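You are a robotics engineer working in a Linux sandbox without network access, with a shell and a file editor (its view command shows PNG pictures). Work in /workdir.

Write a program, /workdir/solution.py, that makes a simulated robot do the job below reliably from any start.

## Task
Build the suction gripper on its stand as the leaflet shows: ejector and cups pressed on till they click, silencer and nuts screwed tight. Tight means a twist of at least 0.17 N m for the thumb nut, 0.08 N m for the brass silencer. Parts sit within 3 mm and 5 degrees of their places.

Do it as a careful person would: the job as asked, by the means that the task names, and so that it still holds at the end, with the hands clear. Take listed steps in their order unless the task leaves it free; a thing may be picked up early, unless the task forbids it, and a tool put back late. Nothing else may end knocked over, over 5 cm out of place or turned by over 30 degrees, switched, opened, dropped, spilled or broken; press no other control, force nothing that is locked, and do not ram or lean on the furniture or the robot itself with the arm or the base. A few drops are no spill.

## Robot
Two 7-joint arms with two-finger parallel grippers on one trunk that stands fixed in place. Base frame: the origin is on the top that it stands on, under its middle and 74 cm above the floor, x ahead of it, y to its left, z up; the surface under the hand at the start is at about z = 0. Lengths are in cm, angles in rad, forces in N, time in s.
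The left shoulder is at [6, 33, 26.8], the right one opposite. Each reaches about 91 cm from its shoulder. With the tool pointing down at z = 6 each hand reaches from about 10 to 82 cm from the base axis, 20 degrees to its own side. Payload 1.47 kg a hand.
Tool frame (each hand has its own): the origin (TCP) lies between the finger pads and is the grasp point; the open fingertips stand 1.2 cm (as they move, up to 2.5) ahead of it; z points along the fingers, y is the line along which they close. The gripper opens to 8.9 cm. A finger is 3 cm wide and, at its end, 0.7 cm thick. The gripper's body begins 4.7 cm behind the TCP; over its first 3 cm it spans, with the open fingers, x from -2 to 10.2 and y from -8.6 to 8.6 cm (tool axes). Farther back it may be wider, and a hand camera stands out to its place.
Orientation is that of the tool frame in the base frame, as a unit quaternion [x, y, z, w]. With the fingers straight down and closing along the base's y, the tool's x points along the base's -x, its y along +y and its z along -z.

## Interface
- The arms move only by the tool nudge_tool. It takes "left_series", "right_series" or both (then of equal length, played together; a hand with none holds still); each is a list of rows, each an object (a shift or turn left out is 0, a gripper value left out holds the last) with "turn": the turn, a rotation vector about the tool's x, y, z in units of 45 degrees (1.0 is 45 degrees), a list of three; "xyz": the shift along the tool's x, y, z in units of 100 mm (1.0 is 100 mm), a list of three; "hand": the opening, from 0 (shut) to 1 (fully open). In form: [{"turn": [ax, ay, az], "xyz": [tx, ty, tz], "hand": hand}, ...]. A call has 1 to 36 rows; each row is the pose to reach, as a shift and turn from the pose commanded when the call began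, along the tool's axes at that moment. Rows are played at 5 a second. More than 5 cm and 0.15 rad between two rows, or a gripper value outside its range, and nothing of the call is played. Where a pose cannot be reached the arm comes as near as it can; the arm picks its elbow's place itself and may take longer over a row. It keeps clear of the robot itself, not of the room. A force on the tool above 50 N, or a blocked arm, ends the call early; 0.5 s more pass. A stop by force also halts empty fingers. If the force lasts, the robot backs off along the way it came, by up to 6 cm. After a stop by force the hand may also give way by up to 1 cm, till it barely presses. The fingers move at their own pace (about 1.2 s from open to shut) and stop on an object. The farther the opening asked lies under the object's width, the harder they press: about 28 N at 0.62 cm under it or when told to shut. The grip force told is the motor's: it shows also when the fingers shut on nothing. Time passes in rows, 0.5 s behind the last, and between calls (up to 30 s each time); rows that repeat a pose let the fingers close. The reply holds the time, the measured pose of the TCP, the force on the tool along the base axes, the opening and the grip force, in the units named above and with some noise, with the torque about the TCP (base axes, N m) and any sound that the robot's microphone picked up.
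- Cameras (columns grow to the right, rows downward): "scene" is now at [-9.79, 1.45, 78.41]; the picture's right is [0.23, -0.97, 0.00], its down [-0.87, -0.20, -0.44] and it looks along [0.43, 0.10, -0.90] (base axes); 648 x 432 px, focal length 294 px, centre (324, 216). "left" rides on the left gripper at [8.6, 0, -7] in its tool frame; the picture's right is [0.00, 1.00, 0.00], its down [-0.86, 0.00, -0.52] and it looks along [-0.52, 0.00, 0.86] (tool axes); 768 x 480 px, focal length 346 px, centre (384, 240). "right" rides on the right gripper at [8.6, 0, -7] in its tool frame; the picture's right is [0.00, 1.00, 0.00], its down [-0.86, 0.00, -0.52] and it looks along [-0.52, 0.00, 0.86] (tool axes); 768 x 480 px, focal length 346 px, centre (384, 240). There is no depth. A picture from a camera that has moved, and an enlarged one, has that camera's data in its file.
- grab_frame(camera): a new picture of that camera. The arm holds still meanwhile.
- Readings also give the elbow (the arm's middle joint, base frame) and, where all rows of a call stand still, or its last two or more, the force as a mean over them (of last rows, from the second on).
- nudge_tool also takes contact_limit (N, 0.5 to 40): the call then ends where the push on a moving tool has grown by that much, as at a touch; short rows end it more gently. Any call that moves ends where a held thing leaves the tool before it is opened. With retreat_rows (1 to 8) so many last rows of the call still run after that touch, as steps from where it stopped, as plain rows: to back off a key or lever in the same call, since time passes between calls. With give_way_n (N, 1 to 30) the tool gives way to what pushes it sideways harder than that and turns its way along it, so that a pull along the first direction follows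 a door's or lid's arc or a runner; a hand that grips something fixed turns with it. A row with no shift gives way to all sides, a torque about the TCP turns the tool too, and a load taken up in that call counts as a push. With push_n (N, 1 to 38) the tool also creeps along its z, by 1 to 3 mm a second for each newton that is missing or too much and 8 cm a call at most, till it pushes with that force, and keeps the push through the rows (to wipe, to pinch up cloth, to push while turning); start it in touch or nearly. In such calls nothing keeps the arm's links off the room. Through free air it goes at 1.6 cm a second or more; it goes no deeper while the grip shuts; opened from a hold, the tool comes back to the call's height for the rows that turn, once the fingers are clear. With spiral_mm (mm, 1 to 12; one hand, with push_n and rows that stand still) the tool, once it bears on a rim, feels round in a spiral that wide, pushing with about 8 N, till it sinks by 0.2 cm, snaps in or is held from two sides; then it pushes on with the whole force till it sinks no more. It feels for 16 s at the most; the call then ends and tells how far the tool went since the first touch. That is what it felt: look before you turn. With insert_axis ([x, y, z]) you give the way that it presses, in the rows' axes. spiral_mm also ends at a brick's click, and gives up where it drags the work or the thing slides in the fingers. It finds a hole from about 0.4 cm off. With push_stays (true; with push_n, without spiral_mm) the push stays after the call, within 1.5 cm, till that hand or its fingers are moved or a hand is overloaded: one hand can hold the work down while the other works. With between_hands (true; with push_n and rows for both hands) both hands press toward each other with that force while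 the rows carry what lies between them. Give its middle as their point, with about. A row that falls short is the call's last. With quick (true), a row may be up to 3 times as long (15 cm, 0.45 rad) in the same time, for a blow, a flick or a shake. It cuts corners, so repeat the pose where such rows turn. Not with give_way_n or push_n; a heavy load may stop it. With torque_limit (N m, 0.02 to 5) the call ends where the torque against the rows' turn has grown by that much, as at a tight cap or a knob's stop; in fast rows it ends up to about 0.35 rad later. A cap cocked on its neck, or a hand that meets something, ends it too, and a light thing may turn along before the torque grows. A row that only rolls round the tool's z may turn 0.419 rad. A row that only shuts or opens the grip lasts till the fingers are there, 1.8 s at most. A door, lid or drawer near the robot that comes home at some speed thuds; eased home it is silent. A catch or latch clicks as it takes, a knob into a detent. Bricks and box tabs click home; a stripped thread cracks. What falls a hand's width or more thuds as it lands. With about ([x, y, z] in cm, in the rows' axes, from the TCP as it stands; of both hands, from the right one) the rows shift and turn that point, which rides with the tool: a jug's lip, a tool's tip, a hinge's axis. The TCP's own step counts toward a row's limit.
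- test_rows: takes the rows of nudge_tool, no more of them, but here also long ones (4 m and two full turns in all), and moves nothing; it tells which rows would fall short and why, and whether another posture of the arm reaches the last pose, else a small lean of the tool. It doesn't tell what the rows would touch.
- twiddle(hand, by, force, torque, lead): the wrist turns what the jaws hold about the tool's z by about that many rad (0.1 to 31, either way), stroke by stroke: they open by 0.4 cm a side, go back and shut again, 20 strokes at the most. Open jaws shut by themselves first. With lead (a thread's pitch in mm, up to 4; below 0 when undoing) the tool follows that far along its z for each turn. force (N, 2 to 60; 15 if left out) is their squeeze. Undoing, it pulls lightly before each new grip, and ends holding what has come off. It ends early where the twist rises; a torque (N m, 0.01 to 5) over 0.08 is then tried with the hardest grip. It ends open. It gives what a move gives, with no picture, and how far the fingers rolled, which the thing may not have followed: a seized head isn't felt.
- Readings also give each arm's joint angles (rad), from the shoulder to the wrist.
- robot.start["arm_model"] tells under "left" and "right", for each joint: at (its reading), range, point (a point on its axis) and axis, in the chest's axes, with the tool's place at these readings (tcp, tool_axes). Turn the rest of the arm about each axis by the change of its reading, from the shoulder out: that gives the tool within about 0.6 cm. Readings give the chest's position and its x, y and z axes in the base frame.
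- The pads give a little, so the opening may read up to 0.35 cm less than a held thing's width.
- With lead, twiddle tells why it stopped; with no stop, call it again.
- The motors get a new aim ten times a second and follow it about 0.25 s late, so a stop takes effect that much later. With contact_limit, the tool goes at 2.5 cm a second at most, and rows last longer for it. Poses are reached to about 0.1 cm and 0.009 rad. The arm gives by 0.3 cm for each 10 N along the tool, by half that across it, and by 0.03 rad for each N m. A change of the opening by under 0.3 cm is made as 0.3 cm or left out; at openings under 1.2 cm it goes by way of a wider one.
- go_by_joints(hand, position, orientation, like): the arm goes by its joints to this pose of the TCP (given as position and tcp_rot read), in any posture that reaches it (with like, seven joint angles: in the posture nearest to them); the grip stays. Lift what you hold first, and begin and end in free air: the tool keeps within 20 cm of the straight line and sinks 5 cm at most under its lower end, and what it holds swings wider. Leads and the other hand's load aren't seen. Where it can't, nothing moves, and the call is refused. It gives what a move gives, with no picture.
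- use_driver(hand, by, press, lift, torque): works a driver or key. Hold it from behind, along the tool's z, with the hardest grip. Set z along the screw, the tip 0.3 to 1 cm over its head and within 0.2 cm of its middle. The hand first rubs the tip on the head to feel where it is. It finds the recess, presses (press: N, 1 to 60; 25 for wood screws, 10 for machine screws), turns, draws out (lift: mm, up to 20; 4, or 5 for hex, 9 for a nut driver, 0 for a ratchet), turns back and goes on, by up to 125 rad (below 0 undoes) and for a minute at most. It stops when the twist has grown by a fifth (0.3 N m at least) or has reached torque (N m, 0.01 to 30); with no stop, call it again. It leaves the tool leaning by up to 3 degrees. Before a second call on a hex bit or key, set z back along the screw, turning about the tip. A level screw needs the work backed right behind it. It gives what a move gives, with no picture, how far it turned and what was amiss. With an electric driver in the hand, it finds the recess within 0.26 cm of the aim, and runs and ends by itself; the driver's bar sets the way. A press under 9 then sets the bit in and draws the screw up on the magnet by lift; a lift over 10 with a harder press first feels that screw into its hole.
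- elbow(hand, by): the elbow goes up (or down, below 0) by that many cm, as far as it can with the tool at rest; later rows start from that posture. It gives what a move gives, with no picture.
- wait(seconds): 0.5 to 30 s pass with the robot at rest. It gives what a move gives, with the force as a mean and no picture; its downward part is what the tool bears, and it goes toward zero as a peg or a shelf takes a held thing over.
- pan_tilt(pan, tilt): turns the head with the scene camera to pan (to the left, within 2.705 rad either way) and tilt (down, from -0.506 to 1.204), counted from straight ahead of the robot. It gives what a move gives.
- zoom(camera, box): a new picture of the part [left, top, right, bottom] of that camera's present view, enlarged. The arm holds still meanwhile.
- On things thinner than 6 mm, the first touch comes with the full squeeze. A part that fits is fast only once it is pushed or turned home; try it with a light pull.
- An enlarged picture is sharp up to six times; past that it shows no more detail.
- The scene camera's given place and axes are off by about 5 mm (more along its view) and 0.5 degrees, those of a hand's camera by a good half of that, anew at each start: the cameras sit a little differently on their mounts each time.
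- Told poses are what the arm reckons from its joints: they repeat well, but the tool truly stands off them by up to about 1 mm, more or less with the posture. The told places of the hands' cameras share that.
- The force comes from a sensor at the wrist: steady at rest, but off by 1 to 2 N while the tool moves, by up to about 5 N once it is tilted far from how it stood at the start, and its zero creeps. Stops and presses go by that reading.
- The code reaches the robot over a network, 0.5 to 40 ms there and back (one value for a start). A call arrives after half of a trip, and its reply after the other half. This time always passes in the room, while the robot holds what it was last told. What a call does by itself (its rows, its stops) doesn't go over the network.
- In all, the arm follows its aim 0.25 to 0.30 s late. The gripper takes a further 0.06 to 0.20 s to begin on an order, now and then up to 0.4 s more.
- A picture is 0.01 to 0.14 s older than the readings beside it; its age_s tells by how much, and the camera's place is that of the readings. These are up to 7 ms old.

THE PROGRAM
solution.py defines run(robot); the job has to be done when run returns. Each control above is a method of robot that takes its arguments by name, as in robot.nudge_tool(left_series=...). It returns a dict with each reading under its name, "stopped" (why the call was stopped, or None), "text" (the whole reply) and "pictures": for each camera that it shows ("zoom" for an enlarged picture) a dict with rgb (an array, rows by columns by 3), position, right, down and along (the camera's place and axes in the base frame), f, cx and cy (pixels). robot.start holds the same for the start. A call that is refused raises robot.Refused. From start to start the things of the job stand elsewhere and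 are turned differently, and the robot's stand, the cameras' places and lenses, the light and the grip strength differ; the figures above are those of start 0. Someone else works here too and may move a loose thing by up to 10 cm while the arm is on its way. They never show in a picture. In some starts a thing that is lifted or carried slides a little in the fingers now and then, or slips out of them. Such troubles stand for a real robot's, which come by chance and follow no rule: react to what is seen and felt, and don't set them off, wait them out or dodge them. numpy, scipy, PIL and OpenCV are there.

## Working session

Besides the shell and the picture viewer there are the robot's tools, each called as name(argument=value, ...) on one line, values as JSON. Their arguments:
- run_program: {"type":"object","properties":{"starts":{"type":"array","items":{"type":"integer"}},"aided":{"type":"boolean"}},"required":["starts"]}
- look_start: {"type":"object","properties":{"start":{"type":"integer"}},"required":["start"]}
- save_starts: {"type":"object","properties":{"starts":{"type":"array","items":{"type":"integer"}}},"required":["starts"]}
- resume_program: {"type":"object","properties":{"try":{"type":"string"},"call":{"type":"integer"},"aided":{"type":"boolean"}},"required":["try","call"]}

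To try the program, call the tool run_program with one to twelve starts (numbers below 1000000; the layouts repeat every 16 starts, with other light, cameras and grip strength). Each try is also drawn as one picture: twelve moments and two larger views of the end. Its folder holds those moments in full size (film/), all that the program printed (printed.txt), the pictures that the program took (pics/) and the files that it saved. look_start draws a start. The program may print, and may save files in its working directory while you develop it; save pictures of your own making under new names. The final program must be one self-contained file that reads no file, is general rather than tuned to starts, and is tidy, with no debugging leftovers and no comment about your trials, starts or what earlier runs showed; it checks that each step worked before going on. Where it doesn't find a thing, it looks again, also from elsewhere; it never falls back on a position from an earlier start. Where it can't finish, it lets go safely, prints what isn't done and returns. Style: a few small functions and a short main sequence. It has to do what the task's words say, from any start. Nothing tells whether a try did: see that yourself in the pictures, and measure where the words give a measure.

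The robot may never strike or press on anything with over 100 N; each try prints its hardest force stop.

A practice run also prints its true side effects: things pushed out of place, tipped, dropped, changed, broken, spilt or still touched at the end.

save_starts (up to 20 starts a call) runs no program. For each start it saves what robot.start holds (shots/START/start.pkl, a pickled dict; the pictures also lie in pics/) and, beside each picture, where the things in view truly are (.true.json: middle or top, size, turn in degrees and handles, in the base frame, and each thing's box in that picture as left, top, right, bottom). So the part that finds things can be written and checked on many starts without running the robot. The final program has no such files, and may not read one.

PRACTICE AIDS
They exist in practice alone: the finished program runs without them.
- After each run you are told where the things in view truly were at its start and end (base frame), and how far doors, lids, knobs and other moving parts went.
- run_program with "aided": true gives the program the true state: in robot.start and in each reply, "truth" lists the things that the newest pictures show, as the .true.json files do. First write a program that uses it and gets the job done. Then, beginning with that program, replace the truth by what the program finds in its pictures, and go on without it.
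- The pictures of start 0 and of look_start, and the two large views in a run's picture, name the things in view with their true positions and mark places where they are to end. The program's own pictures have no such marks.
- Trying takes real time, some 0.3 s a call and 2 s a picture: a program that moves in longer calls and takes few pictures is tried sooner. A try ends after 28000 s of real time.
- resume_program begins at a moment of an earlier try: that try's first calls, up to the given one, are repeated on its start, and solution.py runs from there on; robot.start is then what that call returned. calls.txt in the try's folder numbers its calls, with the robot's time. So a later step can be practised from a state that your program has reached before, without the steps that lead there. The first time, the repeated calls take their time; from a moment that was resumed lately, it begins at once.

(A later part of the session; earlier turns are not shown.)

run_program(starts=[98,99,100,101,102,103,104,105,106,107,108,109])

```text
start 98: the program ran to its end; ended at 989 s after 250 calls; force stops 0; side effects: none; picture: runs/039_start98/film.png
truly, at the start (base frame, cm): cup arm middle [30.8, 26.0, 2.6], turned 70.0 degrees; cup arm middle [31.0, 41.1, 2.6], turned -11.0 degrees; thumb nut middle [12.4, 11.9, 0.8], turned -72.0 degrees; suction cup middle [18.2, 9.3, 1.1], turned -89.0 degrees; suction cup middle [43.9, 15.7, 1.1], turned 29.0 degrees; thumb nut middle [17.4, 22.2, 0.8], turned 91.0 degrees; suction cup middle [11.9, -16.3, 1.9], turned 85.0 degrees; suction cup middle [38.1, 0.5, 1.1], turned -45.0 degrees; vacuum ejector middle [31.2, -29.9, 1.1], turned -80.0 degrees; brass silencer middle [24.7, 12.4, 1.8], turned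 41.0 degrees; leaflet middle [61.2, 9.1, 13.3], turned -99.0 degrees; cup holder middle [20.9, -12.7, 0.7], turned -100.0 degrees
truly, at the end (base frame, cm): cup arm middle [30.0, 16.4, 8.8], turned -90.0 degrees; cup arm middle [30.1, 3.6, 8.7], turned -90.0 degrees; thumb nut middle [30.0, 3.6, 8.3], turned -128.0 degrees; suction cup middle [35.0, 16.4, 11.7], turned -43.0 degrees; suction cup middle [35.1, 3.6, 11.7], turned 12.0 degrees; thumb nut middle [30.0, 16.4, 8.3], turned 8.0 degrees; suction cup middle [25.1, 3.6, 11.7], turned 85.0 degrees; suction cup middle [25.0, 16.4, 11.7], turned -78.0 degrees; vacuum ejector middle [30.0, 10.0, 7.6], turned -90.0 degrees; brass silencer middle [31.3, 10.0, 9.7], turned 39.0 degrees
The suction gripper is built.

start 99: the program ran to its end; ended at 1460 s after 410 calls; force stops 0; side effects: none; picture: runs/039_start99/film.png
truly, at the start (base frame, cm): cup arm middle [14.1, 22.0, 2.6], turned 122.0 degrees; cup arm middle [25.1, 33.8, 2.6], turned 36.0 degrees; thumb nut middle [49.2, 13.3, 0.8], turned -166.0 degrees; suction cup middle [36.3, -22.6, 1.1], turned -118.0 degrees; suction cup middle [42.0, -15.4, 1.9], turned 78.0 degrees; thumb nut middle [49.0, 23.8, 0.8], turned -83.0 degrees; suction cup middle [12.6, -8.3, 1.1], turned -11.0 degrees; suction cup middle [20.1, 6.2, 1.1], turned -87.0 degrees; vacuum ejector middle [35.3, 0.0, 1.9], turned 69.0 degrees; brass silencer middle [42.2, 4.0, 0.8], turned -12.0 degrees; cup holder middle [37.0, -7.5, 0.7], turned -90.0 degrees; leaflet middle [66.9, 22.9, 13.3], turned -98.0 degrees
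truly, at the end (base frame, cm): cup arm middle [35.0, 8.6, 8.7], turned 90.0 degrees; cup arm middle [35.0, 21.4, 8.7], turned -90.0 degrees; thumb nut middle [35.0, 21.4, 8.3], turned -156.0 degrees; suction cup middle [30.0, 8.6, 11.7], turned -134.0 degrees; suction cup middle [30.0, 21.4, 11.7], turned 79.0 degrees; thumb nut middle [35.0, 8.6, 8.3], turned -124.0 degrees; suction cup middle [40.0, 8.6, 11.7], turned 155.0 degrees; suction cup middle [40.0, 21.4, 11.7], turned -26.0 degrees; vacuum ejector middle [35.0, 15.0, 7.6], turned -90.0 degrees; brass silencer middle [36.3, 15.0, 9.7], turned 85.0 degrees
Setback: the cup arm slipped out of the fingers.
Setback: the suction cup sits askew in the fingers.
Setback: the right arm has no free way.
Setback: the fingers missed the suction cup.
Setback: the suction cup slipped out of the fingers.
The suction gripper is built.

start 100: the program ran to its end; ended at 1031 s after 245 calls; force stops 0; side effects: none; picture: runs/039_start100/film.png
truly, at the start (base frame, cm): cup arm middle [47.5, 13.7, 2.6], turned -111.0 degrees; cup arm middle [37.2, 43.1, 2.6], turned 87.0 degrees; thumb nut middle [51.4, 25.2, 0.8], turned 67.0 degrees; suction cup middle [51.1, 5.1, 1.1], turned -162.0 degrees; suction cup middle [44.3, 3.6, 1.1], turned 7.0 degrees; thumb nut middle [34.5, 26.3, 0.8], turned 20.0 degrees; suction cup middle [20.8, 16.1, 1.1], turned -21.0 degrees; suction cup middle [20.2, 4.0, 1.1], turned -35.0 degrees; vacuum ejector middle [29.1, -19.3, 1.6], turned -166.0 degrees; brass silencer middle [41.1, -2.9, 1.6], turned 113.0 degrees; cup holder middle [36.9, -10.1, 0.7], turned -76.0 degrees; leaflet middle [66.0, 6.5, 13.3], turned -93.0 degrees
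truly, at the end (base frame, cm): cup arm middle [35.0, 21.4, 8.7], turned 90.0 degrees; cup arm middle [34.9, 8.6, 8.7], turned 90.0 degrees; thumb nut middle [35.0, 8.6, 8.3], turned 41.0 degrees; suction cup middle [29.9, 8.6, 11.7], turned -179.0 degrees; suction cup middle [30.0, 21.4, 11.7], turned -8.0 degrees; thumb nut middle [35.0, 21.4, 8.3], turned 71.0 degrees; suction cup middle [40.0, 21.4, 11.7], turned -65.0 degrees; suction cup middle [39.9, 8.6, 11.7], turned 24.0 degrees; vacuum ejector middle [35.0, 15.0, 7.6], turned -90.0 degrees; brass silencer middle [36.3, 15.0, 9.7], turned 78.0 degrees
The suction gripper is built.

start 101: the program ran to its end; ended at 1060 s after 267 calls; force stops 0; side effects: none; picture: runs/039_start101/film.png
truly, at the start (base frame, cm): cup arm middle [46.5, 4.1, 2.6], turned 119.0 degrees; cup arm middle [24.0, 18.2, 2.6], turned 84.0 degrees; thumb nut middle [27.6, 34.4, 0.8], turned -175.0 degrees; suction cup middle [20.9, -20.7, 1.1], turned -158.0 degrees; suction cup middle [21.8, -11.3, 1.1], turned 82.0 degrees; thumb nut middle [45.3, 13.5, 0.8], turned 129.0 degrees; suction cup middle [29.7, -4.9, 1.1], turned 91.0 degrees; suction cup middle [38.8, -5.2, 1.1], turned 112.0 degrees; vacuum ejector middle [49.3, -23.7, 1.1], turned 104.0 degrees; brass silencer middle [23.0, 7.4, 0.8], turned 37.0 degrees; leaflet middle [65.5, 14.9, 13.3], turned -96.0 degrees; cup holder middle [37.0, -17.5, 0.7], turned -90.0 degrees
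truly, at the end (base frame, cm): cup arm middle [35.1, 11.4, 8.7], turned 90.0 degrees; cup arm middle [35.0, -1.4, 8.7], turned 90.0 degrees; thumb nut middle [35.0, -1.4, 8.3], turned -172.0 degrees; suction cup middle [30.0, -1.4, 11.7], turned -175.0 degrees; suction cup middle [40.0, -1.4, 11.7], turned 95.0 degrees; thumb nut middle [35.0, 11.4, 8.3], turned 36.0 degrees; suction cup middle [30.1, 11.4, 11.7], turned 89.0 degrees; suction cup middle [40.1, 11.4, 11.7], turned 158.0 degrees; vacuum ejector middle [35.0, 5.0, 7.6], turned -90.0 degrees; brass silencer middle [36.3, 5.0, 9.7], turned 38.0 degrees
The suction gripper is built.

start 102: the program ran to its end; ended at 1026 s after 259 calls; force stops 0; side effects: none; picture: runs/039_start102/film.png
truly, at the start (base frame, cm): cup arm middle [21.0, 4.9, 2.6], turned 180.0 degrees; cup arm middle [37.0, 29.0, 2.6], turned -48.0 degrees; thumb nut middle [45.1, 10.5, 0.8], turned -126.0 degrees; suction cup middle [26.1, 17.2, 1.1], turned -129.0 degrees; suction cup middle [44.8, -2.9, 1.1], turned 104.0 degrees; thumb nut middle [40.2, 18.0, 0.8], turned -97.0 degrees; suction cup middle [46.5, 3.2, 1.1], turned 120.0 degrees; suction cup middle [51.5, -12.3, 1.1], turned 54.0 degrees; vacuum ejector middle [51.3, -7.3, 1.1], turned 133.0 degrees; brass silencer middle [39.4, -29.9, 0.8], turned -136.0 degrees; cup holder middle [37.0, -17.5, 0.7], turned -90.0 degrees; leaflet middle [66.3, -2.4, 13.3], turned -91.0 degrees
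truly, at the end (base frame, cm): cup arm middle [35.0, 11.4, 8.7], turned -90.0 degrees; cup arm middle [35.0, -1.4, 8.7], turned -90.0 degrees; thumb nut middle [35.0, 11.4, 8.3], turned -160.0 degrees; suction cup middle [40.0, -1.4, 11.7], turned -99.0 degrees; suction cup middle [30.0, 11.4, 11.7], turned 43.0 degrees; thumb nut middle [35.0, -1.4, 8.3], turned -97.0 degrees; suction cup middle [40.0, 11.4, 11.7], turned 148.0 degrees; suction cup middle [30.0, -1.4, 11.7], turned 40.0 degrees; vacuum ejector middle [35.0, 5.0, 7.6], turned -90.0 degrees; brass silencer middle [36.3, 5.0, 9.7], turned -25.0 degrees
The suction gripper is built.

start 103: the program ran to its end; ended at 1154 s after 368 calls; force stops 0; side effects: none; picture: runs/039_start103/film.png
truly, at the start (base frame, cm): cup arm middle [45.3, 4.5, 2.6], turned 164.0 degrees; cup arm middle [34.4, 19.2, 2.6], turned -115.0 degrees; thumb nut middle [43.8, 20.5, 0.8], turned 56.0 degrees; suction cup middle [48.6, -9.7, 1.1], turned 65.0 degrees; suction cup middle [21.4, -0.1, 1.1], turned -9.0 degrees; thumb nut middle [50.6, 14.8, 0.8], turned -176.0 degrees; suction cup middle [30.5, -10.2, 1.1], turned 54.0 degrees; suction cup middle [51.1, -20.8, 1.1], turned 52.0 degrees; vacuum ejector middle [27.5, -27.9, 1.7], turned -180.0 degrees; brass silencer middle [39.3, -7.4, 0.8], turned 96.0 degrees; cup holder middle [37.0, -22.5, 0.7], turned -90.0 degrees; leaflet middle [65.9, 8.7, 13.3], turned -89.0 degrees
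truly, at the end (base frame, cm): cup arm middle [35.1, 6.4, 8.7], turned 90.0 degrees; cup arm middle [35.0, -6.4, 8.8], turned 90.0 degrees; thumb nut middle [35.0, 6.4, 8.3], turned 51.0 degrees; suction cup middle [40.0, -6.4, 11.7], turned 66.0 degrees; suction cup middle [30.1, 6.4, 11.7], turned 20.0 degrees; thumb nut middle [35.0, -6.4, 8.3], turned 134.0 degrees; suction cup middle [40.1, 6.4, 11.7], turned 10.0 degrees; suction cup middle [30.0, -6.4, 11.7], turned 82.0 degrees; vacuum ejector middle [35.0, 0.0, 7.6], turned -89.0 degrees; brass silencer middle [36.3, 0.0, 9.7], turned 99.0 degrees
Setback: the right arm has no free way.
Setback: the right arm has no free way.
Setback: the right arm has no free way.
Setback: the right arm has no free way.
Setback: the right arm has no free way.
Setback: the right arm has no free way.
Setback: the right arm has no free way.
Setback: the fingers missed the thumb nut.
The suction gripper is built.

start 104: the program ran to its end; ended at 1896 s after 638 calls; force stops 0; side effects: none; picture: runs/039_start104/film.png
truly, at the start (base frame, cm): cup arm middle [34.8, 28.9, 2.6], turned -75.0 degrees; cup arm middle [18.0, 21.3, 2.6], turned -86.0 degrees; thumb nut middle [20.5, -1.6, 0.8], turned 29.0 degrees; suction cup middle [35.0, -23.1, 1.9], turned 128.0 degrees; suction cup middle [31.6, 17.1, 1.1], turned -106.0 degrees; thumb nut middle [33.9, 41.7, 0.8], turned 79.0 degrees; suction cup middle [44.8, -2.7, 1.1], turned 159.0 degrees; suction cup middle [45.6, -10.6, 1.1], turned -121.0 degrees; vacuum ejector middle [16.7, -11.0, 1.1], turned 29.0 degrees; brass silencer middle [37.6, 17.7, 0.8], turned -162.0 degrees; cup holder middle [32.0, -17.5, 0.7], turned -90.0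 degrees; leaflet middle [60.4, 13.0, 13.3], turned -91.0 degrees
truly, at the end (base frame, cm): cup arm middle [30.0, 11.4, 8.8], turned -90.0 degrees; cup arm middle [30.0, -1.4, 8.8], turned -90.0 degrees; thumb nut middle [30.0, 11.4, 8.3], turned 3.0 degrees; suction cup middle [35.0, -23.1, 1.9], turned 128.0 degrees; suction cup middle [31.6, 17.1, 1.1], turned -106.0 degrees; thumb nut middle [32.8, 50.1, 0.8], turned 80.0 degrees; suction cup middle [44.8, -2.7, 1.1], turned 159.0 degrees; suction cup middle [45.6, -10.6, 1.1], turned -121.0 degrees; vacuum ejector middle [30.0, 5.0, 7.6], turned -90.0 degrees; brass silencer middle [31.3, 5.0, 9.7], turned 79.0 degrees
Setback: the cup arm slipped out of the fingers.
Setback: the cup arm slipped out of the fingers.
Setback: the thumb nut slipped out of the fingers.
Setback: the thumb nut is not on its seat.
Setback: the fingers missed the thumb nut.
Setback: the thumb nut is gone.
Setback: the thumb nut is gone.
Setback: the left arm has no free way.
Setback: the thumb nut is gone.
Setback: the thumb nut is gone.
Setback: the thumb nut is gone.
Setback: the thumb nut is gone.
Setback: the thumb nut is gone.
Setback: the thumb nut is gone.
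Setback: the thumb nut is gone.
Setback: the thumb nut is gone.
Stopped: too many setbacks.
Not mounted: thumb nut, suction cup, suction cup, suction cup, suction cup

start 105: the program ran to its end; ended at 961 s after 246 calls; force stops 0; side effects: none; picture: runs/039_start105/film.png
truly, at the start (base frame, cm): cup arm middle [44.5, 12.8, 2.6], turned 148.0 degrees; cup arm middle [31.2, 34.8, 2.6], turned 35.0 degrees; thumb nut middle [51.9, 14.5, 0.8], turned -69.0 degrees; suction cup middle [29.4, -18.1, 1.9], turned 27.0 degrees; suction cup middle [27.4, 22.4, 1.1], turned 86.0 degrees; thumb nut middle [52.5, 30.1, 0.8], turned 43.0 degrees; suction cup middle [24.3, 2.9, 1.1], turned 68.0 degrees; suction cup middle [31.3, -10.1, 1.9], turned -147.0 degrees; vacuum ejector middle [21.8, -24.8, 1.1], turned 146.0 degrees; brass silencer middle [45.0, 0.8, 0.8], turned -65.0 degrees; cup holder middle [37.0, -12.5, 0.7], turned -90.0 degrees; leaflet middle [65.6, 6.6, 13.3], turned -90.0 degrees
truly, at the end (base frame, cm): cup arm middle [35.0, 16.4, 8.7], turned 90.0 degrees; cup arm middle [35.0, 3.6, 8.8], turned -90.0 degrees; thumb nut middle [35.0, 16.4, 8.3], turned -109.0 degrees; suction cup middle [30.0, 3.5, 11.7], turned 58.0 degrees; suction cup middle [30.0, 16.3, 11.7], turned 41.0 degrees; thumb nut middle [35.0, 3.6, 8.3], turned -49.0 degrees; suction cup middle [40.0, 16.4, 11.7], turned 86.0 degrees; suction cup middle [40.0, 3.6, 11.7], turned -146.0 degrees; vacuum ejector middle [35.0, 10.0, 7.6], turned -90.0 degrees; brass silencer middle [36.3, 10.0, 9.7], turned -85.0 degrees
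The suction gripper is built.

start 106: the program ran to its end; ended at 1166 s after 324 calls; force stops 0; side effects: none; picture: runs/039_start106/film.png
truly, at the start (base frame, cm): cup arm middle [30.7, 13.1, 2.6], turned -116.0 degrees; cup arm middle [14.9, 9.7, 2.6], turned -43.0 degrees; thumb nut middle [45.4, 13.9, 0.8], turned 89.0 degrees; suction cup middle [34.5, 5.7, 2.1], turned -38.0 degrees; suction cup middle [43.4, 7.5, 1.1], turned 124.0 degrees; thumb nut middle [43.7, 21.3, 0.8], turned -119.0 degrees; suction cup middle [12.4, -10.2, 1.1], turned -125.0 degrees; suction cup middle [25.5, -4.0, 2.1], turned -60.0 degrees; vacuum ejector middle [51.8, -27.5, 1.1], turned 94.0 degrees; brass silencer middle [48.1, -3.6, 0.8], turned -87.0 degrees; cup holder middle [32.0, -22.5, 0.7], turned -90.0 degrees; leaflet middle [62.8, -0.2, 13.3], turned -88.0 degrees
truly, at the end (base frame, cm): cup arm middle [30.0, 6.4, 8.7], turned -90.0 degrees; cup arm middle [30.0, -6.4, 8.7], turned 90.0 degrees; thumb nut middle [30.0, 6.4, 8.3], turned 38.0 degrees; suction cup middle [25.0, -6.4, 11.7], turned -53.0 degrees; suction cup middle [35.0, 6.4, 11.7], turned -20.0 degrees; thumb nut middle [30.0, -6.4, 8.3], turned 52.0 degrees; suction cup middle [25.0, 6.4, 11.7], turned -80.0 degrees; suction cup middle [35.0, -6.4, 11.7], turned -108.0 degrees; vacuum ejector middle [30.0, 0.0, 7.6], turned -90.0 degrees; brass silencer middle [31.3, 0.0, 9.7], turned 76.0 degrees
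Setback: the thumb nut slipped out of the fingers.
Setback: the thumb nut slipped out of the fingers.
Setback: the suction cup sits askew in the fingers.
The suction gripper is built.

start 107: the program ran to its end; ended at 1139 s after 297 calls; force stops 0; side effects: none; picture: runs/039_start107/film.png
truly, at the start (base frame, cm): cup arm middle [32.3, 8.0, 2.6], turned 121.0 degrees; cup arm middle [22.9, -10.3, 2.6], turned -167.0 degrees; thumb nut middle [26.6, 17.5, 0.8], turned -158.0 degrees; suction cup middle [23.2, -31.4, 1.1], turned 116.0 degrees; suction cup middle [41.0, -9.5, 1.1], turned -49.0 degrees; thumb nut middle [18.6, 12.9, 0.8], turned -150.0 degrees; suction cup middle [13.7, 2.8, 1.1], turned -32.0 degrees; suction cup middle [30.8, -23.2, 1.9], turned 7.0 degrees; vacuum ejector middle [35.3, -40.8, 1.2], turned -56.0 degrees; brass silencer middle [39.1, -14.7, 0.8], turned -71.0 degrees; cup holder middle [35.4, -29.8, 0.7], turned -72.0 degrees; leaflet middle [55.8, 7.1, 13.3], turned -85.0 degrees
truly, at the end (base frame, cm): cup arm middle [30.0, 1.4, 8.7], turned 90.0 degrees; cup arm middle [30.1, -11.4, 8.7], turned -90.0 degrees; thumb nut middle [30.0, -11.4, 8.3], turned -179.0 degrees; suction cup middle [25.1, -11.4, 11.7], turned 154.0 degrees; suction cup middle [35.0, 1.4, 11.7], turned -80.0 degrees; thumb nut middle [30.0, 1.4, 8.3], turned 172.0 degrees; suction cup middle [25.0, 1.4, 11.7], turned -18.0 degrees; suction cup middle [35.1, -11.4, 11.7], turned 6.0 degrees; vacuum ejector middle [30.0, -5.0, 7.6], turned -90.0 degrees; brass silencer middle [31.3, -5.0, 9.7], turned -132.0 degrees
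The suction gripper is built.

start 108: the program ran to its end; ended at 1004 s after 249 calls; force stops 0; side effects: none; picture: runs/039_start108/film.png
truly, at the start (base frame, cm): cup arm middle [20.9, 8.8, 2.6], turned -11.0 degrees; cup arm middle [49.9, 33.6, 2.6], turned 75.0 degrees; thumb nut middle [40.3, 30.2, 0.8], turned -157.0 degrees; suction cup middle [29.7, -5.8, 1.1], turned -120.0 degrees; suction cup middle [33.0, 16.7, 1.1], turned -9.0 degrees; thumb nut middle [34.3, 29.1, 0.8], turned -60.0 degrees; suction cup middle [26.4, -26.7, 1.1], turned -84.0 degrees; suction cup middle [50.3, -26.2, 1.1], turned -26.0 degrees; vacuum ejector middle [20.8, -15.5, 1.1], turned 124.0 degrees; brass silencer middle [47.5, 0.4, 0.8], turned -149.0 degrees; cup holder middle [37.0, -17.5, 0.7], turned -90.0 degrees; leaflet middle [65.8, 4.9, 13.3], turned -86.0 degrees
truly, at the end (base frame, cm): cup arm middle [35.1, 11.4, 8.7], turned 90.0 degrees; cup arm middle [35.0, -1.4, 8.7], turned 90.0 degrees; thumb nut middle [35.0, -1.4, 8.3], turned 136.0 degrees; suction cup middle [30.1, 11.4, 11.7], turned 45.0 degrees; suction cup middle [40.1, 11.4, 11.7], turned 21.0 degrees; thumb nut middle [35.0, 11.4, 8.3], turned -81.0 degrees; suction cup middle [40.0, -1.4, 11.7], turned -51.0 degrees; suction cup middle [30.0, -1.4, 11.7], turned 19.0 degrees; vacuum ejector middle [35.0, 5.0, 7.6], turned -90.0 degrees; brass silencer middle [36.3, 5.0, 9.7], turned 16.0 degrees
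The suction gripper is built.

start 109: the program ran to its end; ended at 1151 s after 297 calls; force stops 0; side effects: none; picture: runs/039_start109/film.png
truly, at the start (base frame, cm): cup arm middle [7.4, 16.2, 2.6], turned -21.0 degrees; cup arm middle [37.6, 40.1, 2.6], turned -70.0 degrees; thumb nut middle [44.4, 11.4, 0.8], turned 45.0 degrees; suction cup middle [40.8, -2.6, 1.1], turned -79.0 degrees; suction cup middle [12.6, -18.6, 1.1], turned 69.0 degrees; thumb nut middle [41.5, 4.0, 0.8], turned -45.0 degrees; suction cup middle [33.7, -10.4, 1.9], turned 143.0 degrees; suction cup middle [20.3, 9.4, 1.1], turned -162.0 degrees; vacuum ejector middle [27.1, -12.4, 1.6], turned -169.0 degrees; brass silencer middle [14.5, -11.5, 0.8], turned 153.0 degrees; leaflet middle [62.8, 19.2, 13.3], turned -84.0 degrees; cup holder middle [38.3, -15.1, 0.7], turned -79.0 degrees
truly, at the end (base frame, cm): cup arm middle [30.0, 16.4, 8.7], turned -90.0 degrees; cup arm middle [30.0, 3.6, 8.7], turned -90.0 degrees; thumb nut middle [30.0, 3.6, 8.3], turned 35.0 degrees; suction cup middle [25.0, 16.4, 11.7], turned 159.0 degrees; suction cup middle [25.0, 3.6, 11.7], turned 113.0 degrees; thumb nut middle [30.0, 16.4, 8.3], turned -126.0 degrees; suction cup middle [35.0, 3.6, 11.7], turned 113.0 degrees; suction cup middle [35.0, 16.4, 11.7], turned -148.0 degrees; vacuum ejector middle [30.0, 10.0, 7.6], turned -90.0 degrees; brass silencer middle [31.3, 10.0, 9.7], turned 46.0 degrees
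Setback: the ejector does not go onto its seat.
The suction gripper is built.
```

```bash
cd /workdir/runs/039_start104; ls pics | wc -l; ls pics | sed -n '150,175p' | tr '\n' ' '; cat pics/$(ls pics | grep json | sed -n 80p); echo; awk '{printf "%s:%s ", $1, substr($4,1,2)} NR%30==0 {print ""}' calls.txt | sed -n '6,14p'
```

```text
524
255_zoom.png 259_zoom.json 259_zoom.png 265_zoom.json 265_zoom.png 270_zoom.json 270_zoom.png 271_zoom.json 271_zoom.png 272_zoom.json 272_zoom.png 273_zoom.json 273_zoom.png 274_zoom.json 274_zoom.png 275_zoom.json 275_zoom.png 278_zoom.json 278_zoom.png 282_zoom.json 282_zoom.png 285_zoom.json 285_zoom.png 288_zoom.json 288_zoom.png 290_zoom.json {"position": [-9.52, -0.01, 78.51], "right": [-0.0015, -1.0, 0.0], "down": [-0.8905, 0.0014, -0.455], "along": [0.455, -0.0007, -0.8905], "f": 738.6, "cx": 561.3, "cy": 190.9, "age_s": 0.1}
151:zo 152:nu 153:nu 154:nu 155:nu 156:go 157:nu 158:zo 159:nu 160:nu 161:nu 162:nu 163:zo 164:nu 165:go 166:nu 167:zo 168:nu 169:nu 170:nu 171:nu 172:go 173:nu 174:go 175:go 176:nu 177:zo 178:go 179:zo 180:zo 
181:zo 182:zo 183:zo 184:zo 185:go 186:nu 187:zo 188:nu 189:nu 190:nu 191:nu 192:nu 193:nu 194:go 195:zo 196:zo 197:zo 198:zo 199:zo 200:zo 201:go 202:nu 203:zo 204:go 205:nu 206:zo 207:go 208:nu 209:zo 210:go 
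211:nu 212:zo 213:go 214:zo 215:zo 216:zo 217:zo 218:zo 219:nu 220:zo 221:nu 222:nu 223:zo 224:nu 225:go 226:go 227:nu 228:zo 229:nu 230:nu 231:go 232:go 233:zo 234:zo 235:zo 236:zo 237:zo 238:zo 239:go 240:nu 
241:zo 242:go 243:nu 244:zo 245:go 246:nu 247:zo 248:go 249:nu 250:zo 251:go 252:zo 253:zo 254:zo 255:zo 256:zo 257:nu 258:zo 259:nu 260:nu 261:zo 262:nu 263:go 264:nu 265:zo 266:nu 267:nu 268:nu 269:nu 270:nu 
271:go 272:zo 273:nu 274:go 275:nu 276:zo 277:nu 278:nu 279:nu 280:nu 281:nu 282:go 283:go 284:nu 285:zo 286:nu 287:nu 288:tw 289:tw 290:tw 291:nu 292:zo 293:nu 294:go 295:nu 296:zo 297:nu 298:go 299:go 300:zo 
301:zo 302:zo 303:zo 304:zo 305:zo 306:go 307:nu 308:zo 309:go 310:nu 311:zo 312:go 313:nu 314:zo 315:go 316:nu 317:zo 318:go 319:zo 320:zo 321:zo 322:zo 323:zo 324:nu 325:zo 326:nu 327:nu 328:zo 329:nu 330:zo 
331:zo 332:zo 333:zo 334:zo 335:zo 336:go 337:nu 338:zo 339:go 340:nu 341:zo 342:go 343:nu 344:zo 345:go 346:nu 347:zo 348:go 349:zo 350:zo 351:zo 352:zo 353:zo 354:nu 355:zo 356:nu 357:nu 358:zo 359:nu 360:go 
361:go 362:go 363:nu 364:zo 365:nu 366:go 367:go 368:go 369:zo 370:zo 371:zo 372:zo 373:zo 374:zo 375:go 376:nu 377:zo 378:go 379:nu 380:zo 381:go 382:nu 383:zo 384:go 385:nu 386:zo 387:go 388:zo 389:zo 390:zo 
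391:zo 392:zo 393:nu 394:zo 395:nu 396:nu 397:zo 398:nu 399:go 400:go 401:nu 402:zo 403:nu 404:nu 405:go 406:go 407:zo 408:zo 409:zo 410:zo 411:zo 412:zo 413:go 414:nu 415:zo 416:go 417:nu 418:zo 419:go 420:nu 
```

View /workdir/runs/039_start104/film.png

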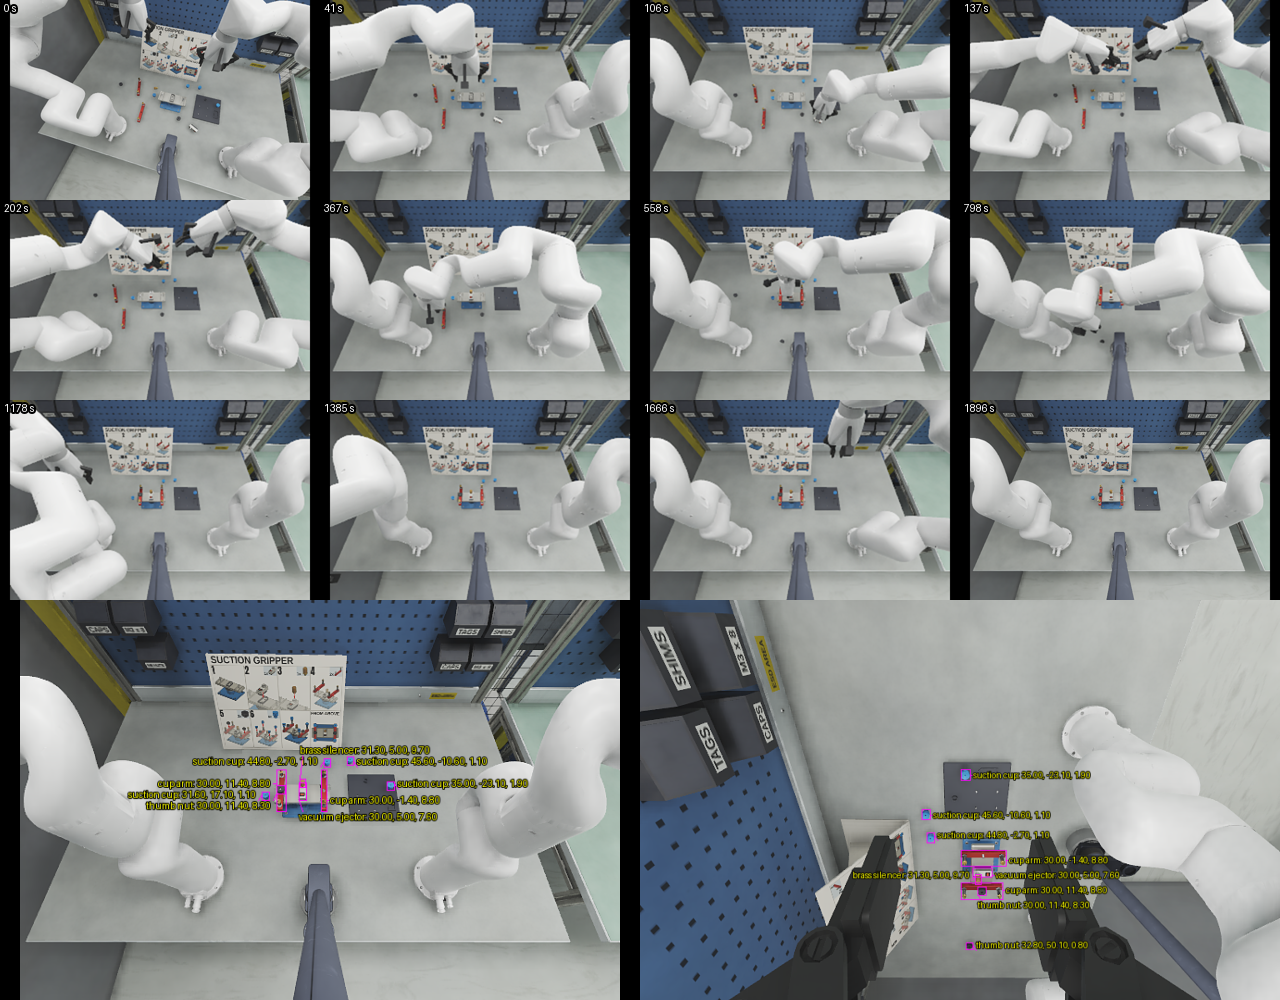

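```bash
cd /workdir; md5sum solution.py final_candidate_1.py; wc -l solution.py dev/s[0-9]_*.py; ls runs | tail -15
```

```text
4a7e39227f9ee0fcf451b1f3b1af09d4  solution.py
4a7e39227f9ee0fcf451b1f3b1af09d4  final_candidate_1.py
  1585 solution.py
    66 dev/s0_head.py
    95 dev/s1_mesh.py
   131 dev/s2_parts.py
   132 dev/s3_view.py
   179 dev/s4_find.py
   109 dev/s5_arm.py
   146 dev/s6_hand.py
   239 dev/s7_plan.py
   310 dev/s8_job.py
   178 dev/s9_mount.py
  3170 total
036_start91
037_start92
038_start92
039_start100
039_start101
039_start102
039_start103
039_start104
039_start105
039_start106
039_start107
039_start108
039_start109
039_start98
039_start99
```

```bash
cd /workdir; cat runs/039_start104/printed.txt | tail -60; tail -80 runs/039_start104/calls.txt | cut -c1-160
```

```text
Setback: the cup arm slipped out of the fingers.
Setback: the cup arm slipped out of the fingers.
Setback: the thumb nut slipped out of the fingers.
Setback: the thumb nut is not on its seat.
Setback: the fingers missed the thumb nut.
Setback: the thumb nut is gone.
Setback: the thumb nut is gone.
Setback: the left arm has no free way.
Setback: the thumb nut is gone.
Setback: the thumb nut is gone.
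Setback: the thumb nut is gone.
Setback: the thumb nut is gone.
Setback: the thumb nut is gone.
Setback: the thumb nut is gone.
Setback: the thumb nut is gone.
Setback: the thumb nut is gone.
Stopped: too many setbacks.
Not mounted: thumb nut, suction cup, suction cup, suction cup, suction cup
559 1687.2 s zoom
560 1687.2 s zoom
561 1687.3 s zoom
562 1687.3 s zoom
563 1687.3 s zoom
564 1706.2 s go_by_joints
565 1707.4 s nudge_tool
566 1707.4 s zoom
567 1710.0 s go_by_joints
568 1711.2 s nudge_tool
569 1711.2 s zoom
570 1713.8 s go_by_joints
571 1715.0 s nudge_tool
572 1715.0 s zoom
573 1721.0 s go_by_joints
574 1722.2 s nudge_tool
575 1722.2 s zoom
576 1734.2 s go_by_joints
577 1734.2 s zoom
578 1734.2 s zoom
579 1734.3 s zoom
580 1734.3 s zoom
581 1734.3 s zoom
582 1736.3 s nudge_tool
583 1736.4 s zoom
584 1738.4 s nudge_tool
585 1740.3 s nudge_tool
586 1740.3 s zoom
587 1742.5 s nudge_tool
588 1762.1 s go_by_joints
589 1764.8 s go_by_joints
590 1769.0 s nudge_tool
591 1769.1 s zoom
592 1774.0 s nudge_tool
593 1775.3 s nudge_tool
594 1778.1 s go_by_joints
595 1782.2 s nudge_tool
596 1782.2 s zoom
597 1784.8 s nudge_tool
598 1790.9 s nudge_tool
599 1792.1 s go_by_joints
600 1795.1 s go_by_joints
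601 1795.1 s zoom
602 1795.1 s zoom
603 1795.2 s zoom
604 1795.2 s zoom
605 1795.2 s zoom
606 1795.3 s zoom
607 1813.4 s go_by_joints
608 1815.1 s nudge_tool
609 1815.1 s zoom
610 1817.7 s go_by_joints
611 1818.9 s nudge_tool
612 1818.9 s zoom
613 1821.5 s go_by_joints
614 1822.7 s nudge_tool
615 1822.8 s zoom
616 1828.8 s go_by_joints
617 1829.9 s nudge_tool
618 1830.0 s zoom
619 1840.7 s go_by_joints
620 1840.8 s zoom
621 1840.8 s zoom
622 1840.8 s zoom
623 1840.8 s zoom
624 1840.9 s zoom
625 1842.9 s nudge_tool
626 1842.9 s zoom
627 1844.9 s nudge_tool
628 1846.9 s nudge_tool
629 1846.9 s zoom
630 1848.9 s nudge_tool
631 1874.2 s go_by_joints
632 1876.6 s go_by_joints
633 1880.5 s nudge_tool
634 1880.5 s zoom
635 1883.1 s nudge_tool
636 1884.5 s nudge_tool
637 1890.8 s go_by_joints
638 1895.6 s go_by_joints
```

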